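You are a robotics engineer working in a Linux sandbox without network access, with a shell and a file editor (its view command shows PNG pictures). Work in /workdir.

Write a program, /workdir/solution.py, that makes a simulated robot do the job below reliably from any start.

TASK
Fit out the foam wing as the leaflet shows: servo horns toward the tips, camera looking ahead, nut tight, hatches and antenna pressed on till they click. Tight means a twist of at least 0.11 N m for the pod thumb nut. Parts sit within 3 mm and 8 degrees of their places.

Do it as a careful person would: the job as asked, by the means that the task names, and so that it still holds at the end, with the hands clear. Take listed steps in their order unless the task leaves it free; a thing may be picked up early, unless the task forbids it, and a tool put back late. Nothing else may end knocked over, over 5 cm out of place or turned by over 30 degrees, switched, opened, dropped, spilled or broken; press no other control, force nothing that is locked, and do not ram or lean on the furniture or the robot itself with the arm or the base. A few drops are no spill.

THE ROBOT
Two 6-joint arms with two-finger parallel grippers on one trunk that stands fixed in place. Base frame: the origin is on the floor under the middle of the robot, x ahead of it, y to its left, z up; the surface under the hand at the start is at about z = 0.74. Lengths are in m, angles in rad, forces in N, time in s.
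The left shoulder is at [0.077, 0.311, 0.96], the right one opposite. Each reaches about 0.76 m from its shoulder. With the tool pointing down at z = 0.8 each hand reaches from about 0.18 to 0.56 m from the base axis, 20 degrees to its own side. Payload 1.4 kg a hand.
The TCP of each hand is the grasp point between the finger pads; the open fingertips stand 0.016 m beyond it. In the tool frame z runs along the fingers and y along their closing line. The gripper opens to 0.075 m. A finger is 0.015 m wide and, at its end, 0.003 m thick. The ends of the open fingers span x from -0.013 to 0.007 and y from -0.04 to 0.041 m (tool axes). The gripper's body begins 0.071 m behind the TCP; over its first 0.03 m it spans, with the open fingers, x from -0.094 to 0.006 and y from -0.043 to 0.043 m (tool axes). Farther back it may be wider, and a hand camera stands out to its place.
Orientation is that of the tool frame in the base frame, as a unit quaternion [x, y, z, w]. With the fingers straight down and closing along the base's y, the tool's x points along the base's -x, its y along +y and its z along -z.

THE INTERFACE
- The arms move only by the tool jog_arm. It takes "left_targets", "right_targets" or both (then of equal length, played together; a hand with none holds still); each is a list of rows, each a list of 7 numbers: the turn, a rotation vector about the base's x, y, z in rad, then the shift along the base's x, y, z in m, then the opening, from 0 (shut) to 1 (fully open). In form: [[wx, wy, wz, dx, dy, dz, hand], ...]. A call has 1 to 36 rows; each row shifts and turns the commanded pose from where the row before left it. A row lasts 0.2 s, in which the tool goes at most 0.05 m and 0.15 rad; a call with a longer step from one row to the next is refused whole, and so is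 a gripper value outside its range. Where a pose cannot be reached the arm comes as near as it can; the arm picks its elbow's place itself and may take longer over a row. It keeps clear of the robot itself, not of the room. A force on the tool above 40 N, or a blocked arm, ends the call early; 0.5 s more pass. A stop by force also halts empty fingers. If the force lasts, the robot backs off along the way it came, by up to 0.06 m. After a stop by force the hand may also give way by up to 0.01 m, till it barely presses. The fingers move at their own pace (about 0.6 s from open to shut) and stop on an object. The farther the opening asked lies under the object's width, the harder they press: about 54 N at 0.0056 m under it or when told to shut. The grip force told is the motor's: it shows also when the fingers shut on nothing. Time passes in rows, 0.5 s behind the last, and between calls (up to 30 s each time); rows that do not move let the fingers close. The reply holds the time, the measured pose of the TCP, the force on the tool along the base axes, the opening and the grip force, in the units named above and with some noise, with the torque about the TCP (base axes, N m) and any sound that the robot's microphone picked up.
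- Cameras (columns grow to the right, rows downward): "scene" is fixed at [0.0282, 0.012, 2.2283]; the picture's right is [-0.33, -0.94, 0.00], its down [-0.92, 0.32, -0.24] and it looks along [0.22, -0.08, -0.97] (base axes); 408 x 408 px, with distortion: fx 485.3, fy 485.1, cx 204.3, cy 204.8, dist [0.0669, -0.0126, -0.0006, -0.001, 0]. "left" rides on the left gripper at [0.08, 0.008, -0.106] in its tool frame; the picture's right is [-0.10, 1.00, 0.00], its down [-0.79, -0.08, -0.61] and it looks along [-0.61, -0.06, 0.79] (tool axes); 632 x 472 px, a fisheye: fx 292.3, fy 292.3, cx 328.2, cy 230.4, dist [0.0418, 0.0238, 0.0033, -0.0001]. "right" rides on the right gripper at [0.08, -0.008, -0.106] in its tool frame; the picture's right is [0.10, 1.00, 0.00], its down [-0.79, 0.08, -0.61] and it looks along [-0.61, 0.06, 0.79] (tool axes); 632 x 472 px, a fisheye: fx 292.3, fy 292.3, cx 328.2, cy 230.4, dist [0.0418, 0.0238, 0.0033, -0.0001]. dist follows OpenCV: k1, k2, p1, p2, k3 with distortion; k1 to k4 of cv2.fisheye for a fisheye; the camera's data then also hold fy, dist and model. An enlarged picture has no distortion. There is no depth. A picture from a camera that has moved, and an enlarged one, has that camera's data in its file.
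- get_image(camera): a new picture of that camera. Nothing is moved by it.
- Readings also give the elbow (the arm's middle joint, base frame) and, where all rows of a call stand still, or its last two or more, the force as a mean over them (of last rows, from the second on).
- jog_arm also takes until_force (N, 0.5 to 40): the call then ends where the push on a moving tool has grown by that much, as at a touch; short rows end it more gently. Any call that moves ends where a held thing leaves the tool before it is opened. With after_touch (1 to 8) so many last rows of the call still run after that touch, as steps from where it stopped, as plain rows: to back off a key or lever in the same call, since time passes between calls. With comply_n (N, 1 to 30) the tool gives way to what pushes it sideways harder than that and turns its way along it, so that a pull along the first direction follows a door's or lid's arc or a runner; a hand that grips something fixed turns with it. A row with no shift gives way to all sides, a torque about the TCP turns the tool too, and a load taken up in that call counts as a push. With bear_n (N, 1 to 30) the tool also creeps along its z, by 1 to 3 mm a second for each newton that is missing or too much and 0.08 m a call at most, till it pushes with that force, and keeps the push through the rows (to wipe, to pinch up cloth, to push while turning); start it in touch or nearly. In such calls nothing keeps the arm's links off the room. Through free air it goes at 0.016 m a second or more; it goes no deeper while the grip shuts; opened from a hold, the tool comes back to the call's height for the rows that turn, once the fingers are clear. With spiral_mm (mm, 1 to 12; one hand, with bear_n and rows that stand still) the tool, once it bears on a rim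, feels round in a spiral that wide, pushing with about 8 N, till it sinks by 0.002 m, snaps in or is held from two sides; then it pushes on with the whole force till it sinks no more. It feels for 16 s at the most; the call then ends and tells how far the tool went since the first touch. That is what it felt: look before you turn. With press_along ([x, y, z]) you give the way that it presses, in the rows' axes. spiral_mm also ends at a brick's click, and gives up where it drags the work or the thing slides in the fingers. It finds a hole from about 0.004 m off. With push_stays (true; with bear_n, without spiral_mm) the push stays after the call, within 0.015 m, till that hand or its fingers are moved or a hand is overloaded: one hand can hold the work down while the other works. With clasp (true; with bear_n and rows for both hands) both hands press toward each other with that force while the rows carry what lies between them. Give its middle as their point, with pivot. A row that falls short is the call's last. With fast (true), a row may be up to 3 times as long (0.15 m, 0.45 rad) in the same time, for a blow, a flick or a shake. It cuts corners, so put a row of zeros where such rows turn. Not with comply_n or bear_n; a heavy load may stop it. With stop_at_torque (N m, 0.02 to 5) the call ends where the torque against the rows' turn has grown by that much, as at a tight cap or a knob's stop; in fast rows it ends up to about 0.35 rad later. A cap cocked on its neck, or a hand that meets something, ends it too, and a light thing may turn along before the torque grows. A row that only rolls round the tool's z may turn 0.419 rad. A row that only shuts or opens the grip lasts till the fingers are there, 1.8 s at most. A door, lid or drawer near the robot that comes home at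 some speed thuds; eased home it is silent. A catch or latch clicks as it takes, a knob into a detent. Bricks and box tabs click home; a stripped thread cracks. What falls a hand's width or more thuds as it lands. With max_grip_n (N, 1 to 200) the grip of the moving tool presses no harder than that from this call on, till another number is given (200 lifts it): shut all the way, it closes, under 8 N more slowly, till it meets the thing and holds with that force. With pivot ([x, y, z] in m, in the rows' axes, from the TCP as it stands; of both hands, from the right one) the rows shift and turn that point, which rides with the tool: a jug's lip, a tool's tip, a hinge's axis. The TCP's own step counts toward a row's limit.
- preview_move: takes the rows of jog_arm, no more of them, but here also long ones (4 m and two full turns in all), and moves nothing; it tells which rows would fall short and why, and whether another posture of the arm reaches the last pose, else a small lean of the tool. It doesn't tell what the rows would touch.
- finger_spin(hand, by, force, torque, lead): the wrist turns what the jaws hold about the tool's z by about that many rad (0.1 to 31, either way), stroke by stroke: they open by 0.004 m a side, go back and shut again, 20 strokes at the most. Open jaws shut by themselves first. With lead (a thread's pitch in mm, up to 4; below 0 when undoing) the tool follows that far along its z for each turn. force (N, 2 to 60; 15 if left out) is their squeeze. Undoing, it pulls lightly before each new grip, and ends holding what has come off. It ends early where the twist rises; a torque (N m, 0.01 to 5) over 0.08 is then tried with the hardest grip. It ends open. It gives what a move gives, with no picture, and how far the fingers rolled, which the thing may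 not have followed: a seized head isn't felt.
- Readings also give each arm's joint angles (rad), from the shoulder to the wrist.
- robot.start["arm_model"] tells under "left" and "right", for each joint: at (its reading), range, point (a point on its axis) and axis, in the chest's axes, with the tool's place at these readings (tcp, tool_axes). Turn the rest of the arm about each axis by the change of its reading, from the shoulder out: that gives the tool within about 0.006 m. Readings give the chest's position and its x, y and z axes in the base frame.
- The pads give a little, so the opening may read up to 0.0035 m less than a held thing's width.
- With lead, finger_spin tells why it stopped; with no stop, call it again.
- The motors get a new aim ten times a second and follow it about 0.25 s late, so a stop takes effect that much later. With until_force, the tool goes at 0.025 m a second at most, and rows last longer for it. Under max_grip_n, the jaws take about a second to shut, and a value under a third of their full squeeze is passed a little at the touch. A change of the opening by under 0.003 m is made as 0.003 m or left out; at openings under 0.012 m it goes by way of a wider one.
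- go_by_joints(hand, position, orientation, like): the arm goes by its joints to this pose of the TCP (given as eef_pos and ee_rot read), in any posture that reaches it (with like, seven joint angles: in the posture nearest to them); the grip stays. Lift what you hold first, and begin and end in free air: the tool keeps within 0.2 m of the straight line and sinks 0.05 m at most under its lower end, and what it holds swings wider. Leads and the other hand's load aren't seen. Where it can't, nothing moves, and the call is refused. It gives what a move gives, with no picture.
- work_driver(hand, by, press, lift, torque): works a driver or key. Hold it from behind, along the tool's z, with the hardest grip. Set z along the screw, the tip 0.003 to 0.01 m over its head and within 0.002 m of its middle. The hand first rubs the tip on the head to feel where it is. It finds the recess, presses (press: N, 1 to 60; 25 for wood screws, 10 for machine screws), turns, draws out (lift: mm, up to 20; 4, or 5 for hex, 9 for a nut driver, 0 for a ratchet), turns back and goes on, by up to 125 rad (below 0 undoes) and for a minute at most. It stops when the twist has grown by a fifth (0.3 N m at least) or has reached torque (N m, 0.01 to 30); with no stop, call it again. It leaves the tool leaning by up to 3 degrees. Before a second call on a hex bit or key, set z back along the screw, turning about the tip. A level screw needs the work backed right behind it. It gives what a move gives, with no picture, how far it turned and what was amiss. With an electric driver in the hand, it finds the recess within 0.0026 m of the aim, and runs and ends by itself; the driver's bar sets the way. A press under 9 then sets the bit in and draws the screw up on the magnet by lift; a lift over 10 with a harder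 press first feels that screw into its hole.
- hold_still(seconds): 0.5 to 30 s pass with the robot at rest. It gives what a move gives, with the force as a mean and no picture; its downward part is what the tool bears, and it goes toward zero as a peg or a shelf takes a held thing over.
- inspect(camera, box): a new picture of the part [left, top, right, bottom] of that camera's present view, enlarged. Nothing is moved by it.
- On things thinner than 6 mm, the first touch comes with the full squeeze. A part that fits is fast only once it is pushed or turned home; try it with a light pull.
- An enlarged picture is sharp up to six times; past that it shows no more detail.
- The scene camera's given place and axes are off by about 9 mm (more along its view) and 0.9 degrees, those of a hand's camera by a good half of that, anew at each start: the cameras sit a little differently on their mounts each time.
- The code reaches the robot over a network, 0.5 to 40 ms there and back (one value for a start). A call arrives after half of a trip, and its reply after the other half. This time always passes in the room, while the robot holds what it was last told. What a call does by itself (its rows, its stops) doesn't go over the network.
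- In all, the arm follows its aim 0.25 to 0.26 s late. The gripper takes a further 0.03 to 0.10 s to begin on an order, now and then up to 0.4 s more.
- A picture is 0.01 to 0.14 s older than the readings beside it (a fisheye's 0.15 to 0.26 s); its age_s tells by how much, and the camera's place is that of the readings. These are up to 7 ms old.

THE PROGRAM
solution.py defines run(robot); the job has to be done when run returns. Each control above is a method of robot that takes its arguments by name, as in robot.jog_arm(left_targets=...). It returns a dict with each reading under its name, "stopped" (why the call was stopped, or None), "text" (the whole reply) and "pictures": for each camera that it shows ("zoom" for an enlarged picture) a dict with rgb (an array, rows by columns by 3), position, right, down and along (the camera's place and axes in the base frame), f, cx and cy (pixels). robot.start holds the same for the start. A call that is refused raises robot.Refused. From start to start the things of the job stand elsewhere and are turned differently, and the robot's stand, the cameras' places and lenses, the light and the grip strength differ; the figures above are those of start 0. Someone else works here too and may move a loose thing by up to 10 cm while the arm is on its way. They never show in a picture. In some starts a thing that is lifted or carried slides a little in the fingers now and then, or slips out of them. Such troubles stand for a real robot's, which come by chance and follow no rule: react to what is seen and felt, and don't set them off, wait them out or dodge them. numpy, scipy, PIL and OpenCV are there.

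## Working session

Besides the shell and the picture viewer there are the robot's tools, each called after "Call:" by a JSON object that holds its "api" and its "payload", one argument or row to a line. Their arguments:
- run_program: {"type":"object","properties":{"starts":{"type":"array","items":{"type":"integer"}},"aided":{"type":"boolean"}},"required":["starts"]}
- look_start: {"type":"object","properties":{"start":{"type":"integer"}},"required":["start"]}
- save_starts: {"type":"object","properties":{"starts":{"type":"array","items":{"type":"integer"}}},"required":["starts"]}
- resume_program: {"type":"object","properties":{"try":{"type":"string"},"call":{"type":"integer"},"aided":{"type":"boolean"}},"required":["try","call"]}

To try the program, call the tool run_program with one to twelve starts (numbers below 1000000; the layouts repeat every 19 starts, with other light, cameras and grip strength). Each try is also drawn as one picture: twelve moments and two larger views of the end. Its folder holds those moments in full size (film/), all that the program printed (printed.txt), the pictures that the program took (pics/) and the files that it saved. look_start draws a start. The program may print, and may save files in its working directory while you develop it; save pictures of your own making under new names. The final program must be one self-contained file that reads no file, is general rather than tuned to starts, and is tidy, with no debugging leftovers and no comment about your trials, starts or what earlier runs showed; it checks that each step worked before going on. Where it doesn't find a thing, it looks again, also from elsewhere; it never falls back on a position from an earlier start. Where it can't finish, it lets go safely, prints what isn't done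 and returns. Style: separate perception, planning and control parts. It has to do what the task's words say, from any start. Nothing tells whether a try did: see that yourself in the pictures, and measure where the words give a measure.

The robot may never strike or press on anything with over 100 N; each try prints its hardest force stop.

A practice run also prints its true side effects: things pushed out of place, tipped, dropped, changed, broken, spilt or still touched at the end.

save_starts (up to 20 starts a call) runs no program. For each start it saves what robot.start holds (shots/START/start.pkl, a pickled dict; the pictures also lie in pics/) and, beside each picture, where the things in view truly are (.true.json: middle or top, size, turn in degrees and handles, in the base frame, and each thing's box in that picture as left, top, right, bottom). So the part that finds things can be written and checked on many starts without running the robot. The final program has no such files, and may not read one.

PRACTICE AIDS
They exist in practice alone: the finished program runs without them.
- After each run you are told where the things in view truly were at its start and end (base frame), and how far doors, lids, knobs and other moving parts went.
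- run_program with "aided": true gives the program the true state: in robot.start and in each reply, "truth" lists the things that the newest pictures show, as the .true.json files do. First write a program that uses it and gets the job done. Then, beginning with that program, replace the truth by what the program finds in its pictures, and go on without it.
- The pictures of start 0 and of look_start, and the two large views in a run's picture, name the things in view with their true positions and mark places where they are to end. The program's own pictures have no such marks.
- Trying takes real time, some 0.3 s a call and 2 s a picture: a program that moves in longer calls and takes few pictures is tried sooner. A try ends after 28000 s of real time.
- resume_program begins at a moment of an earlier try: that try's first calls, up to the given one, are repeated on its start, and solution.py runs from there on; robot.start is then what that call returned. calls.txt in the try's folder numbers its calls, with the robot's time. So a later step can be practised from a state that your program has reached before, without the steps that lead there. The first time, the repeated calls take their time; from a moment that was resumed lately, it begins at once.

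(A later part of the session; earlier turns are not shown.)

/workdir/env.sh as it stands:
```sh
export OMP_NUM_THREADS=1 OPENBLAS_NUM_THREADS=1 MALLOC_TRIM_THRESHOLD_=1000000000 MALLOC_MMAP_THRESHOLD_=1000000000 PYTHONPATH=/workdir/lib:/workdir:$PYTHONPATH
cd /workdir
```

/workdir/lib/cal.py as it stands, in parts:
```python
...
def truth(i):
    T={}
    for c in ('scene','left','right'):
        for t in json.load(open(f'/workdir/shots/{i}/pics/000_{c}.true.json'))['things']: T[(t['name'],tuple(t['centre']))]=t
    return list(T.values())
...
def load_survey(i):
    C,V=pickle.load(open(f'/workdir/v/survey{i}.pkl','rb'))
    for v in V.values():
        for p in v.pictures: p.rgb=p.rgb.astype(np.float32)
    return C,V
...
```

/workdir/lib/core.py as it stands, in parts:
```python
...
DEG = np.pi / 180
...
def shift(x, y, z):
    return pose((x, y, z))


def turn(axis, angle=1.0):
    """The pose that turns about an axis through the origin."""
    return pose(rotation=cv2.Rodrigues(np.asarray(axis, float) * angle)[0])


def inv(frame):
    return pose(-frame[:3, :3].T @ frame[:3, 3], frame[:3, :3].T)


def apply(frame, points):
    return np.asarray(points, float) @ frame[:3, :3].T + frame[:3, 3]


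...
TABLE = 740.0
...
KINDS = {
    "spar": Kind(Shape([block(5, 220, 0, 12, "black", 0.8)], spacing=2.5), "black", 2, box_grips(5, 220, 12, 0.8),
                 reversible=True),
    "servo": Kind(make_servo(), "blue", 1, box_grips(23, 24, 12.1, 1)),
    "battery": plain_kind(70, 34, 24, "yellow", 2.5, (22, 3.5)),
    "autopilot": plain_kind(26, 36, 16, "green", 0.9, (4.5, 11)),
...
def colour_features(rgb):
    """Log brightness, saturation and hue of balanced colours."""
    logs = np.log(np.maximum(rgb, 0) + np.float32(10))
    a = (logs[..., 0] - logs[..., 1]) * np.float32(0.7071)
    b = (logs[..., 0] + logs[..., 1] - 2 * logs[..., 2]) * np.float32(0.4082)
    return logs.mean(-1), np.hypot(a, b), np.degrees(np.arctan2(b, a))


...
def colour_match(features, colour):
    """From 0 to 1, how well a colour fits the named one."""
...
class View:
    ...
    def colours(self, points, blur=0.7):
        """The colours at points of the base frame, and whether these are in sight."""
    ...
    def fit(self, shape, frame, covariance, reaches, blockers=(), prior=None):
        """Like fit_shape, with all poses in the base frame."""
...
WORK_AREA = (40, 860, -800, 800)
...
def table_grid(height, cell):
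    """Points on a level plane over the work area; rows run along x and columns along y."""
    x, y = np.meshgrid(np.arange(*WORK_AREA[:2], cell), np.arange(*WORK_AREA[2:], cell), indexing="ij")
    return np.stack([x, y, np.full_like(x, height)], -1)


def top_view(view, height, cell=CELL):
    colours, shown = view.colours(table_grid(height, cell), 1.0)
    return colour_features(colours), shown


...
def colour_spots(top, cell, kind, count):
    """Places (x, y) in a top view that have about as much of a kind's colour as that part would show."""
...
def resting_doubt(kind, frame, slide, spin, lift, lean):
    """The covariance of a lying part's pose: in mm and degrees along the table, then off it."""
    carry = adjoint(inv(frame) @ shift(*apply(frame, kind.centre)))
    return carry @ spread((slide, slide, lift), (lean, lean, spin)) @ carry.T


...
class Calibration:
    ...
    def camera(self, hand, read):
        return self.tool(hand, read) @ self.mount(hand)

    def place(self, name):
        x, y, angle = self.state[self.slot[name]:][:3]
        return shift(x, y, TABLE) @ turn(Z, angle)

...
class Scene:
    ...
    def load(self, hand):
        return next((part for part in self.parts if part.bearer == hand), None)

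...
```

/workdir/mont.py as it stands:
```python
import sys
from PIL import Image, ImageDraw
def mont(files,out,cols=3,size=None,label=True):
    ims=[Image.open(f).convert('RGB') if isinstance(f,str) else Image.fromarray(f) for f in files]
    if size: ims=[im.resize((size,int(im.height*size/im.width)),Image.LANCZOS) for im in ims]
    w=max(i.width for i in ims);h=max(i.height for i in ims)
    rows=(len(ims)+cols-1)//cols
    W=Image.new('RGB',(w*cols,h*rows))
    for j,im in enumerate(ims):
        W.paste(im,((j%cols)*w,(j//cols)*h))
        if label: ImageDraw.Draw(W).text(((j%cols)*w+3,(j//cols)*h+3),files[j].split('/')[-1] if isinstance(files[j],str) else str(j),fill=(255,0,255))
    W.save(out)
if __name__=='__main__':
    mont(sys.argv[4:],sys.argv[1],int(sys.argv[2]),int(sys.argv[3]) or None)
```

View /workdir/start0/pics/000_scene.png

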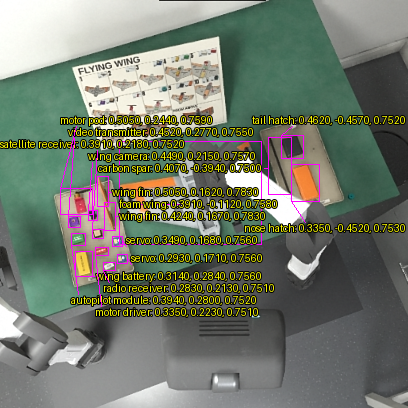

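```bash
cd /workdir; ls v | tail -50; cat lib/surveycal.py; cat lib/dev.py; python3 -c "
import json
print(json.dumps(json.load(open('shots/0/pics/000_scene.true.json')))[:3000])"
```

```text
a.png
b.png
left.png
o0.txt
o1.txt
right.png
s0.png
s4.png
scenes0.png
scenes1.png
survey0.pkl
survey1.pkl
survey10.pkl
survey11.pkl
survey12.pkl
survey13.pkl
survey14.pkl
survey15.pkl
survey16.pkl
survey17.pkl
survey18.pkl
survey2.pkl
survey3.pkl
survey4.pkl
survey5.pkl
survey6.pkl
survey7.pkl
survey8.pkl
survey9.pkl
from cal import *
import time
def calibrated(i,verbose=False):
    r=pickle.load(open(f'/workdir/shots/{i}/start.pkl','rb')); l=survey_log(i); _,NOM,M=pickle.load(open('/workdir/fingercal.pkl','rb'))
    C=Calibration({h:Kinematics(r['arm_model'][h],np.array(r['chest position'])) for h in HANDS},{h:inv(M[2*i+k][1]) for k,h in enumerate(HANDS)},['wing',*[t.name for t in TRAYS.values()]]); bal={h:(1,1,1) for h in HANDS}; V={}
    def view(h,tag):
        es=[x for x in l if x['tag'] in(tag,tag+' z')]; read=camera_pose(es[0]['pic'])@NOM[h]; C.travel(h,read)
        return View([Picture(e['pic'],bal[h]) for e in es],C.camera(h,read),[(fingers(75),inv(C.mounts[h]),1)]),read
    def reg(h,v,read,name,shape):
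        if name not in C.known: C.put(name,(search_wing(v) if name=='wing' else search_tray(v))[0])
        g=C.place(name); cov=C.doubt(h,read,g,name)
        f=v.fit(shape,g,4*cov+spread(1,0.3),(12,6,3,1.5))
        if f.support<0.7 and name=='wing': f=v.fit(shape,search_wing(v)[0],spread(10,3),(12,6,3,1.5))
        inn=as_step(inv(g)@f.frame)*[1,1,1,57.3,57.3,57.3]
        if f.support>0.5: C.learn(h,read,name,inv(v.camera)@f.frame,f.information); v.camera=C.camera(h,read)
        if verbose: print(i,h,name,round(f.support,2),inn)
    for h in HANDS:
        for tag in (f'survey {h}2',f'cal {h}0',f'cal {h}1'):
            v,read=view(h,tag); reg(h,v,read,'wing',WING)
            if 'survey' in tag: bal[h]=foam_balance(v,C.place('wing'))
    for h,t in TRAYS.items():
        for k in (0,1):
            v,read=view(h,f'survey {h}{k}'); reg(h,v,read,t.name,TRAY); V[h,k]=v
    return C,V
if __name__=='__main__':
    for i in range(int(sys.argv[1]),19,2):
        C,V=calibrated(i,i in(1,10,5)); w=[t for t in truth(i) if t['name']=='foam wing'][0]
        print(i,C.place('wing')[:2,3]-np.array(w['centre'][:2])*1000,round(heading(C.place('wing'))/DEG-w['yaw']-90,1))
        for v in V.values():
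            for p in v.pictures: p.blurred={}; p.rgb=np.clip(p.rgb,0,255).astype(np.uint8)
        pickle.dump((C,V),open(f'/workdir/v/survey{i}.pkl','wb'))
import numpy as np, pickle, cv2, json
from scipy.spatial.transform import Rotation as Rot
DOWN=np.diag([-1.,1,-1])
def Rz(a): return Rot.from_rotvec([0,0,a]).as_matrix()
def Ry(a): return Rot.from_rotvec([0,a,0]).as_matrix()
def Rx(a): return Rot.from_rotvec([a,0,0]).as_matrix()
def camR(p): 
    R=np.array([p['right'],p['down'],p['along']],float).T
    u,s,vt=np.linalg.svd(R); return u@vt
def projc(p,Pc):
    Pc=np.atleast_2d(Pc)
    if p.get('model')=='fisheye':
        r=np.hypot(Pc[:,0],Pc[:,1]); th=np.arctan2(r,Pc[:,2]); k=p['dist']; t2=th*th
        s=th*(1+t2*(k[0]+t2*(k[1]+t2*(k[2]+t2*k[3]))))/np.maximum(r,1e-12)
        return np.c_[p['f']*s*Pc[:,0]+p['cx'],p['fy']*s*Pc[:,1]+p['cy']]
    return np.c_[p['f']*Pc[:,0]/Pc[:,2]+p['cx'],p['f']*Pc[:,1]/Pc[:,2]+p['cy']]
def proj(p,P): return projc(p,(np.atleast_2d(P)-np.array(p['position']))@camR(p))
class Dev:
    def __init__(s,robot):
        s.robot=robot; s.r=robot.start; s.open={'left':1.,'right':1.}; s.log=[]; s.pic={}
    def pose(s,h): return np.array(s.r[h+'_eef_pos']),Rot.from_quat(s.r[h+'_ee_rot']).as_matrix()
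    def jog(s,h,rows,**k):
        s.r=s.robot.jog_arm(**{h+'_targets':[[float(x) for x in r] for r in rows]},**k)
        if s.r['stopped']: print('STOP',s.r['stopped'])
        return s.r
    def move(s,h,p,R=None,o=None,step=0.04,**k):
        p0,R0=s.pose(h)
        if o is not None: s.open[h]=o
        w=np.zeros(3) if R is None else Rot.from_matrix(R@R0.T).as_rotvec()
        d=np.array(p)-p0
        n=max(1,int(np.ceil(max(np.linalg.norm(d)/step,np.linalg.norm(w)/0.14))))
        return s.jog(h,[list(w/n)+list(d/n)+[s.open[h]]]*n,**k)
    def img(s,h,tag=''):
        p=s.robot.get_image(camera=h)['pictures'][h]; s.pic[h]=p
        s.log.append(dict(tag=tag,hand=h,pic=p,r={k:v for k,v in s.r.items() if k not in('pictures','text')})); return p
    def zoom(s,h,P,half=53,tag=''):
        u=proj(s.pic[h],P)[0]; u=np.clip(u,[half,half],[632-half,472-half])
        return s.box(h,[int(u[0]-half),int(u[1]-half),int(u[0]+half),int(u[1]+half)],tag)
    def box(s,h,b,tag=''):
        p=s.robot.inspect(camera=h,box=b)['pictures']['zoom']
        s.log.append(dict(tag=tag,hand=h,pic=p,box=b,r={k:v for k,v in s.r.items() if k not in('pictures','text')})); return p
    def save(s): pickle.dump(s.log,open('log.pkl','wb'))
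def survey_log(i):
    return pickle.load(open(f"/workdir/runs/{'006' if 1<=i<=9 else '007'}_start{i}/log.pkl",'rb'))
def truth(i):
    T={}
    for c in ('scene','left','right'):
        for t in json.load(open(f'/workdir/shots/{i}/pics/000_{c}.true.json'))['things']: T[(t['name'],tuple(t['centre']))]=t
    return list(T.values())
def topview(p,x0,x1,y0,y1,z,res):
    xs=np.arange(x1,x0,-res); ys=np.arange(y1,y0,-res); X,Y=np.meshgrid(xs,ys,indexing='ij')
    u=proj(p,np.c_[X.ravel(),Y.ravel(),np.full(X.size,z)]).astype(np.float32).reshape(*X.shape,2)
    return cv2.remap(p['rgb'],u[...,0],u[...,1],cv2.INTER_CUBIC)
{"time_s": 0.0, "things": [{"name": "foam wing", "centre": [0.391, -0.112, 0.758], "size": [0.44, 0.286, 0.037], "yaw": -89.0, "tilt": 0, "foot_top_z": [0.74, 0.777], "box": [119, 141, 261, 244]}, {"name": "carbon spar", "centre": [0.407, -0.394, 0.75], "size": [0.22, 0.005, 0.012], "yaw": -2.0, "tilt": 0, "foot_top_z": [0.744, 0.756], "box": [268, 137, 291, 194]}, {"name": "wing battery", "centre": [0.314, 0.284, 0.756], "size": [0.034, 0.07, 0.024], "yaw": -93.0, "tilt": 0, "foot_top_z": [0.744, 0.768], "box": [75, 251, 92, 276]}, {"name": "radio receiver", "centre": [0.283, 0.213, 0.751], "size": [0.028, 0.014, 0.015], "yaw": 99.0, "tilt": 0, "foot_top_z": [0.744, 0.759], "box": [103, 262, 115, 270]}, {"name": "autopilot module", "centre": [0.394, 0.28, 0.752], "size": [0.036, 0.026, 0.016], "yaw": -93.0, "tilt": 0, "foot_top_z": [0.744, 0.76], "box": [71, 233, 85, 245]}, {"name": "motor driver", "centre": [0.335, 0.223, 0.751], "size": [0.036, 0.015, 0.015], "yaw": -93.0, "tilt": 0, "foot_top_z": [0.744, 0.759], "box": [95, 247, 108, 255]}, {"name": "wing camera", "centre": [0.449, 0.215, 0.757], "size": [0.023, 0.027, 0.027], "yaw": -93.0, "tilt": 0, "foot_top_z":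 [0.744, 0.771], "box": [88, 210, 97, 220]}, {"name": "satellite receiver", "centre": [0.391, 0.218, 0.752], "size": [0.024, 0.024, 0.017], "yaw": -93.0, "tilt": 0, "foot_top_z": [0.744, 0.761], "box": [92, 229, 103, 238]}, {"name": "video transmitter", "centre": [0.452, 0.277, 0.755], "size": [0.028, 0.028, 0.022], "yaw": -93.0, "tilt": 0, "foot_top_z": [0.744, 0.766], "box": [68, 216, 80, 227]}, {"name": "servo", "centre": [0.293, 0.171, 0.756], "size": [0.024, 0.023, 0.025], "yaw": -93.0, "tilt": 0, "foot_top_z": [0.744, 0.769], "box": [117, 254, 127, 263]}, {"name": "servo", "centre": [0.349, 0.168, 0.756], "size": [0.024, 0.023, 0.025], "yaw": -93.0, "tilt": 0, "foot_top_z": [0.744, 0.769], "box": [112, 236, 122, 246]}, {"name": "wing fin", "centre": [0.424, 0.167, 0.783], "size": [0.004, 0.074, 0.078], "yaw": -93.0, "tilt": 0, "foot_top_z": [0.744, 0.822], "box": [104, 202, 115, 230]}, {"name": "wing fin", "centre": [0.505, 0.162, 0.783], "size": [0.004, 0.074, 0.078], "yaw": -93.0, "tilt": 0, "foot_top_z": [0.744, 0.822], "box": [97, 176, 108, 206]}, {"name": "motor pod", "centre": [0.505, 0.244, 0.759], "size": [0.1, 0.066, 0.03], "yaw": -93.0, "tilt": 0, "foot_top_z": [0.744, 0.774], "box": [60, 188, 92, 214]}, {"name": "nose hatch", "centre": [0.335, -0.452, 0.753], "size": [0.054, 0.114, 0.019], "yaw": -92.0, "tilt": 0, "foot_top_z": [0.744, 0.763], "box": [291, 164, 319, 201]}, {"name": "tail hatch", "centre": [0.462, -0.457, 0.752], "size": [0.054, 0.064, 0.016], "yaw": -92.0, "tilt": 0, "foot_top_z": [0.744, 0.76], "box": [281, 135, 303, 158]}]}
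```

View /workdir/v/s0.png

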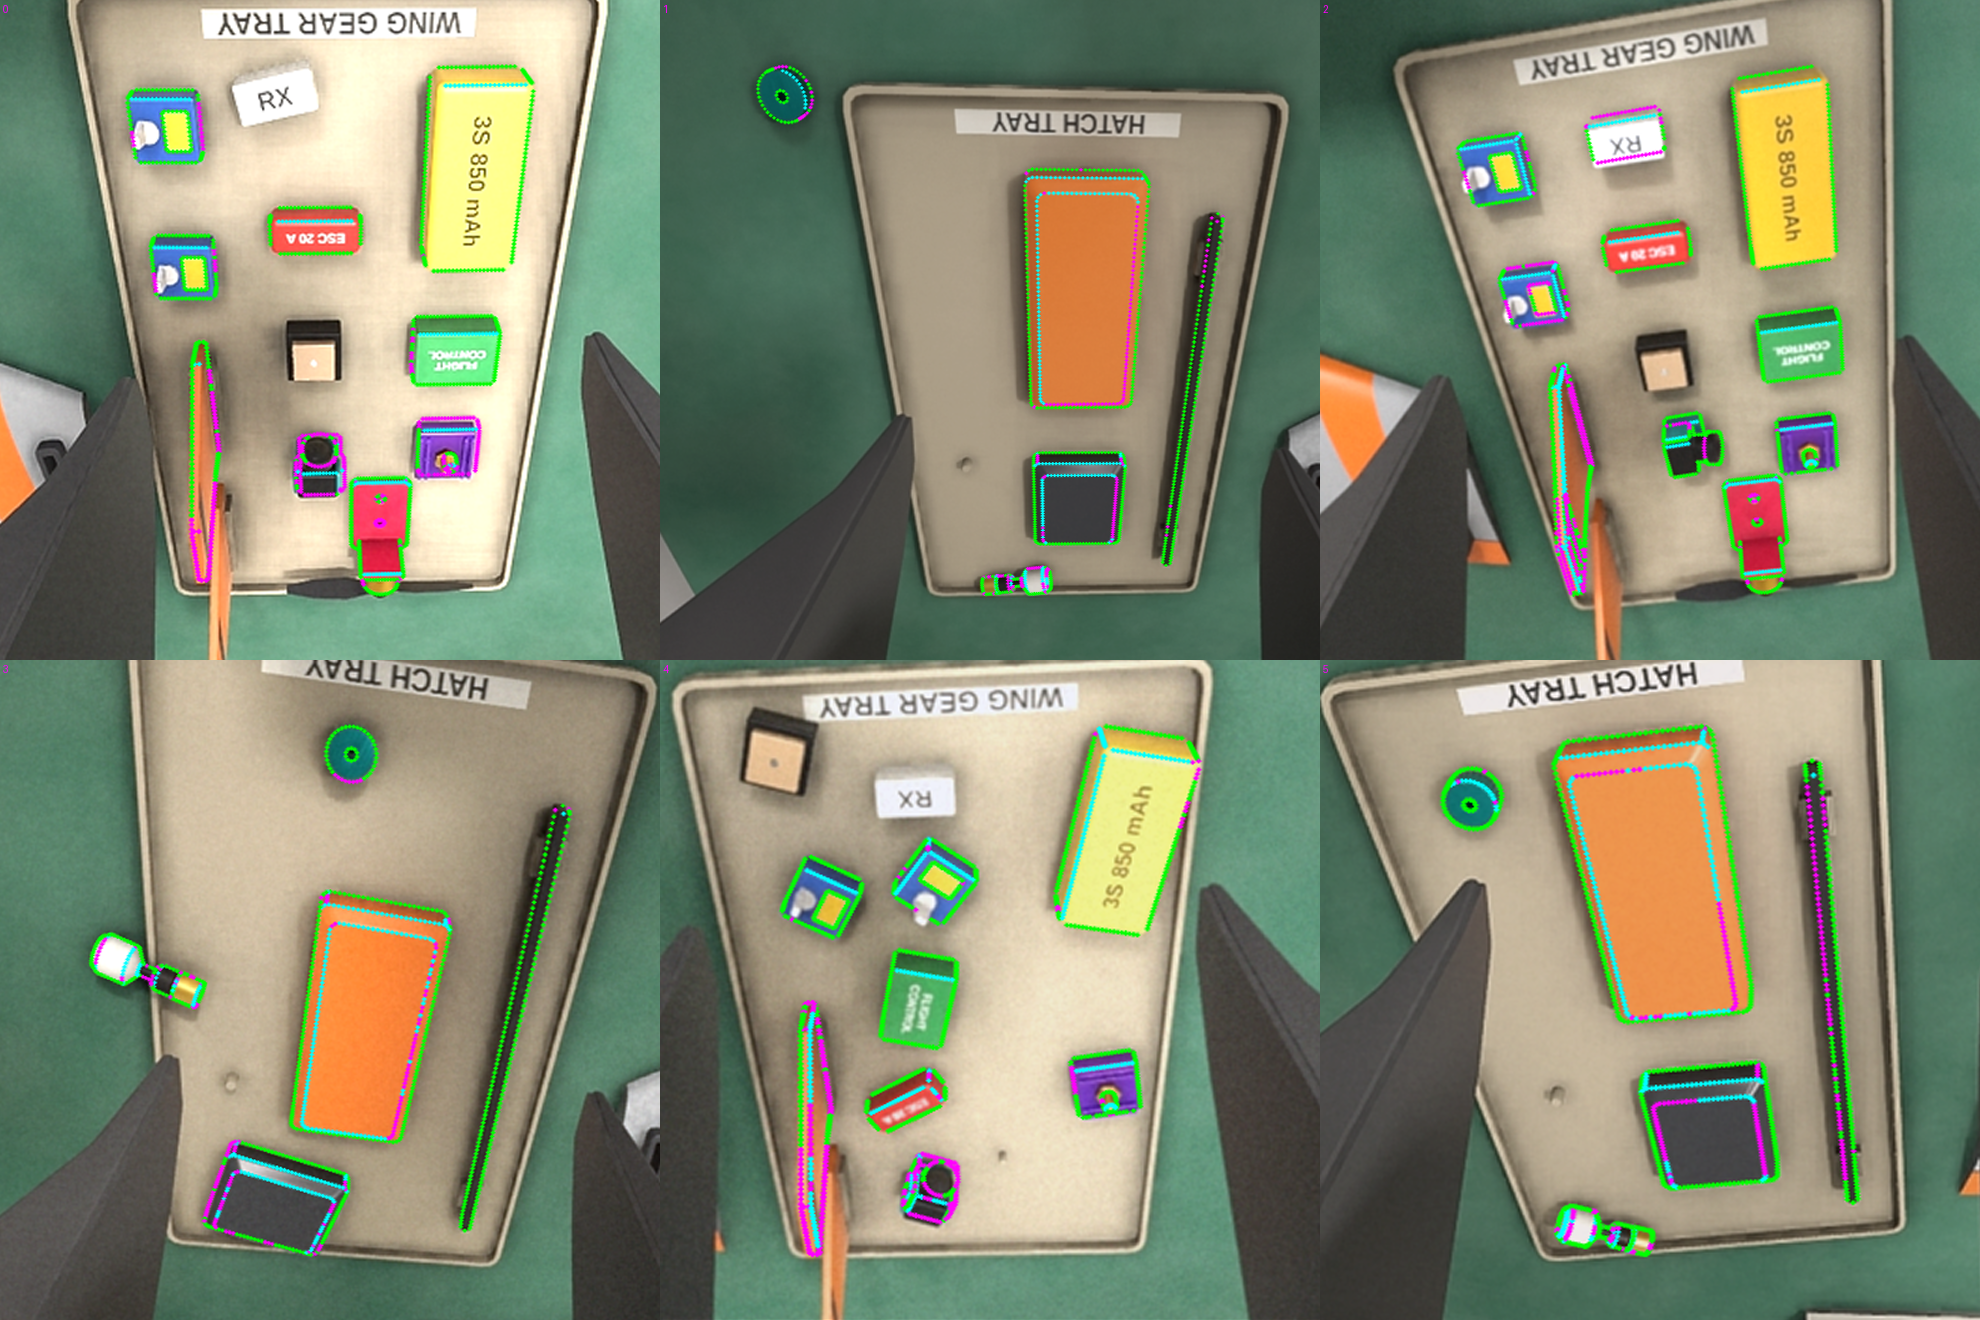

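```bash
cd /workdir; source env.sh; cat > t5.py <<'E'
from cal import *
_,NOM,M=pickle.load(open('/workdir/fingercal.pkl','rb'))
rows=[]
for i in (0,1,3,5,8,12,16):
    C,V=load_survey(i); v=V['left',0]
    features,shown=top_view(v,TABLE+14,2.0)
    cols,_=v.colours(table_grid(TABLE+14,2.0),1.0)
    T=[t for t in truth(i) if t['name']=='satellite receiver'][0]; c=np.array(T['centre'][:2])*1000
    tr=C.place('gear tray')[:2,3]
    r0,c0=int((tr[0]-WORK_AREA[0])/2),int((tr[1]-WORK_AREA[2])/2)
    sl=(slice(max(r0-85,0),r0+85),slice(c0-60,c0+60))
    ims=[np.clip(cols[sl],0,255).astype(np.uint8)]+[np.repeat((255*colour_match(features,k)*shown)[sl][...,None],3,2).astype(np.uint8) for k in ('black','tan','white')]
    ims=[np.pad(x,((170-x.shape[0],0),(0,0),(0,0))) for x in ims]
    rows.append(np.vstack(ims))
    print(i,c,colour_spots((features,shown),2.0,KINDS['satellite'],5).tolist(), KINDS['satellite'].spot_size,KINDS['satellite'].spot)
cv2.imwrite('v/a.png',cv2.resize(np.hstack(rows),None,fx=1.8,fy=1.8)[...,::-1])
E
python3 t5.py
```

```text
0 [391. 218.] [[488.0, -318.0], [464.0, 214.0], [474.0, -430.0], [546.0, 218.0], [164.0, 616.0]] [13. 24. 24.] [0.  0.  6.5]
1 [387. 257.] [[430.0, 270.0], [526.0, 276.0], [470.0, -268.0], [138.0, 380.0], [138.0, 326.0]] [13. 24. 24.] [0.  0.  6.5]
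3 [320. 162.] [[550.0, 206.0], [528.0, -330.0], [500.0, -330.0], [244.0, -310.0], [242.0, -286.0]] [13. 24. 24.] [0.  0.  6.5]
5 [386. 208.] [[514.0, -330.0], [460.0, 206.0], [348.0, -382.0], [542.0, 214.0], [412.0, -382.0]] [13. 24. 24.] [0.  0.  6.5]
8 [451. 328.] [[582.0, -220.0], [518.0, 328.0], [410.0, -316.0], [542.0, -312.0], [476.0, -314.0]] [13. 24. 24.] [0.  0.  6.5]
12 [436. 258.] [[506.0, -290.0], [476.0, -292.0], [448.0, -400.0], [480.0, -394.0], [364.0, -348.0]] [13. 24. 24.] [0.  0.  6.5]
16 [337. 225.] [[458.0, -296.0], [402.0, 236.0], [482.0, 242.0], [488.0, -400.0], [402.0, 106.0]] [13. 24. 24.] [0.  0.  6.5]
```

View /workdir/v/a.png

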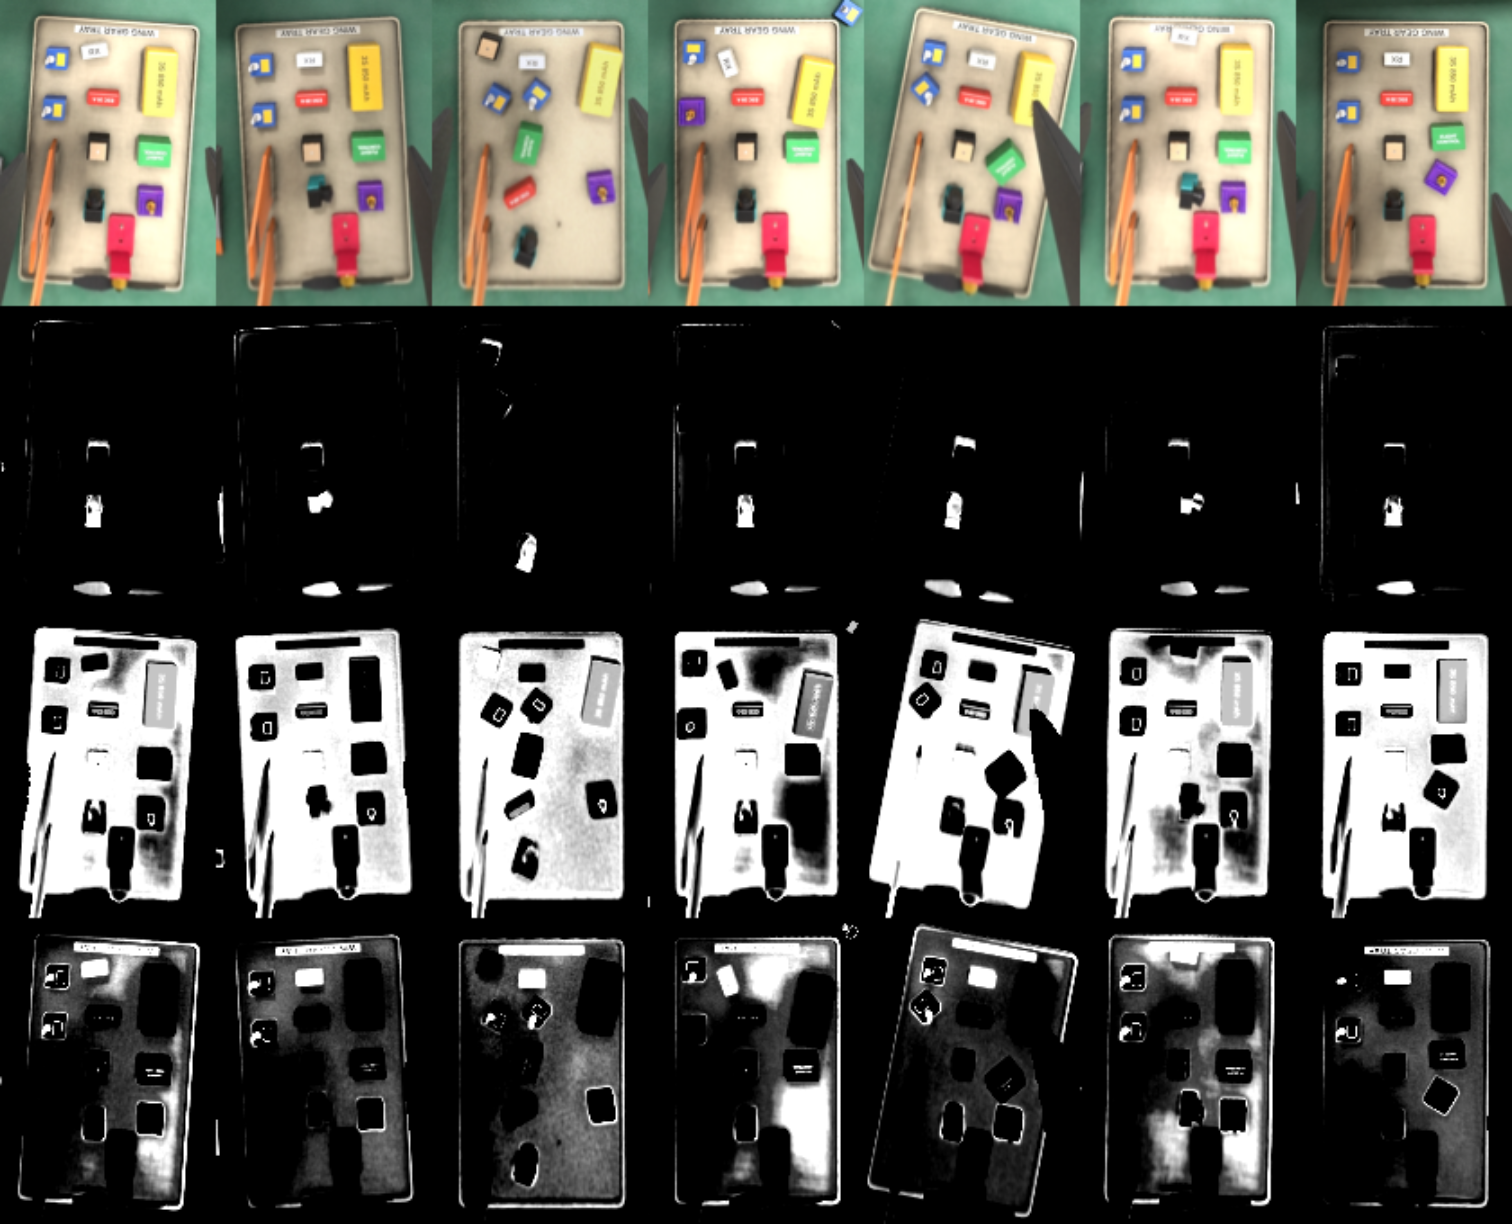

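```bash
cd /workdir; source env.sh; cat > t5.py <<'E'
from cal import *
for i in (0,1,3,5,8,12,16,2,4,6):
    C,V=load_survey(i); v=V['left',0]
    w=[t for t in truth(i) if t['name']=='foam wing'][0]
    off=C.place('wing')[:2,3]-np.array(w['centre'][:2])*1000
    out=[]
    for name,kind in (('satellite receiver','satellite'),('radio receiver','receiver')):
        T=[t for t in truth(i) if t['name']==name][0]; K=KINDS[kind]
        best=(0,None)
        for dx in (-6,0,6):
          for dy in (-6,0,6):
            fr=shift(T['centre'][0]*1000+off[0]+dx,T['centre'][1]*1000+off[1]+dy,744)@turn(Z,(T['yaw']+90)*DEG)
            f=v.fit(K.shape,fr,resting_doubt(K,fr,4,5,1.5,1),(5,3,1.5,1))
            if f.support>best[0]: best=(f.support,f.frame)
        fr=best[1]; eye=inv(fr@np.eye(4))@np.r_[v.camera[:3,3],1]
        def col(P):
            c,s=v.colours(apply(fr,np.array(P,float))[None]); b,sa,h=colour_features(c[0]); return ' '.join(f'{x:.2f}/{y:.2f}/{z:.0f}' for x,y,z in zip(b,sa,h))
        ax=np.argmax(abs(eye[:2])); d=np.eye(3)[ax]*np.sign(eye[ax])
        if kind=='satellite': out.append(f'sat {best[0]:.2f} top '+col([(4,4,17)])+' side '+col([d*12+(0,0,7)])+' rim '+col([np.cross(d,Z)*10.7+(0,0,13)]))
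        else: out.append(f'rx {best[0]:.2f} top '+col([(0,10,15)])+' side '+col([d*(7,14,0)+(0,0,7)])+' tray '+col([(0,24,0),(-20,0,0)]))
    print(i,' | '.join(out))
E
python3 t5.py
```

```text
0 sat 0.59 top 5.44/0.22/69 side 3.81/0.16/60 rim 3.99/0.20/63 | rx 0.78 top 5.58/0.00/0 side 5.42/0.07/68 tray 5.28/0.14/70 5.44/0.16/68
1 sat 0.62 top 5.32/0.27/64 side 3.80/0.16/66 rim 3.90/0.26/63 | rx 0.84 top 5.58/0.00/0 side 5.38/0.06/65 tray 5.21/0.15/71 5.23/0.14/71
3 sat 0.66 top 5.28/0.30/65 side 4.12/0.15/74 rim 3.83/0.23/54 | rx 0.72 top 5.54/0.03/-101 side 5.28/0.08/68 tray 5.37/0.15/72 5.37/0.15/73
5 sat 0.65 top 5.42/0.24/67 side 3.78/0.16/72 rim 3.93/0.17/62 | rx 0.80 top 5.58/0.00/0 side 5.27/0.09/67 tray 5.32/0.16/70 5.33/0.16/71
8 sat 0.73 top 5.44/0.24/75 side 3.79/0.11/67 rim 4.49/0.23/72 | rx 0.61 top 5.58/0.00/0 side 5.26/0.08/69 tray 5.35/0.16/69 5.42/0.16/70
12 sat 0.65 top 5.49/0.20/84 side 3.80/0.15/61 rim 4.10/0.21/64 | rx 0.61 top 5.58/0.00/0 side 5.51/0.05/67 tray 5.55/0.00/37 5.46/0.15/68
16 sat 0.65 top 5.41/0.26/66 side 4.17/0.18/64 rim 4.02/0.28/62 | rx 0.83 top 5.58/0.00/0 side 5.29/0.07/72 tray 5.20/0.16/69 5.19/0.16/70
2 sat 0.73 top 5.32/0.26/63 side 3.75/0.15/67 rim 4.46/0.27/68 | rx 0.75 top 5.57/0.01/90 side 5.18/0.07/70 tray 5.20/0.15/68 5.29/0.15/69
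4 sat 0.64 top 5.26/0.26/64 side 3.66/0.17/60 rim 3.87/0.25/66 | rx 0.58 top 5.58/0.00/0 side 5.24/0.09/68 tray 5.10/0.16/70 5.35/0.15/70
6 sat 0.77 top 5.27/0.30/65 side 3.49/0.14/78 rim 3.66/0.23/62 | rx 0.67 top 5.58/0.00/0 side 5.13/0.08/70 tray 5.16/0.16/70 5.34/0.15/71
```

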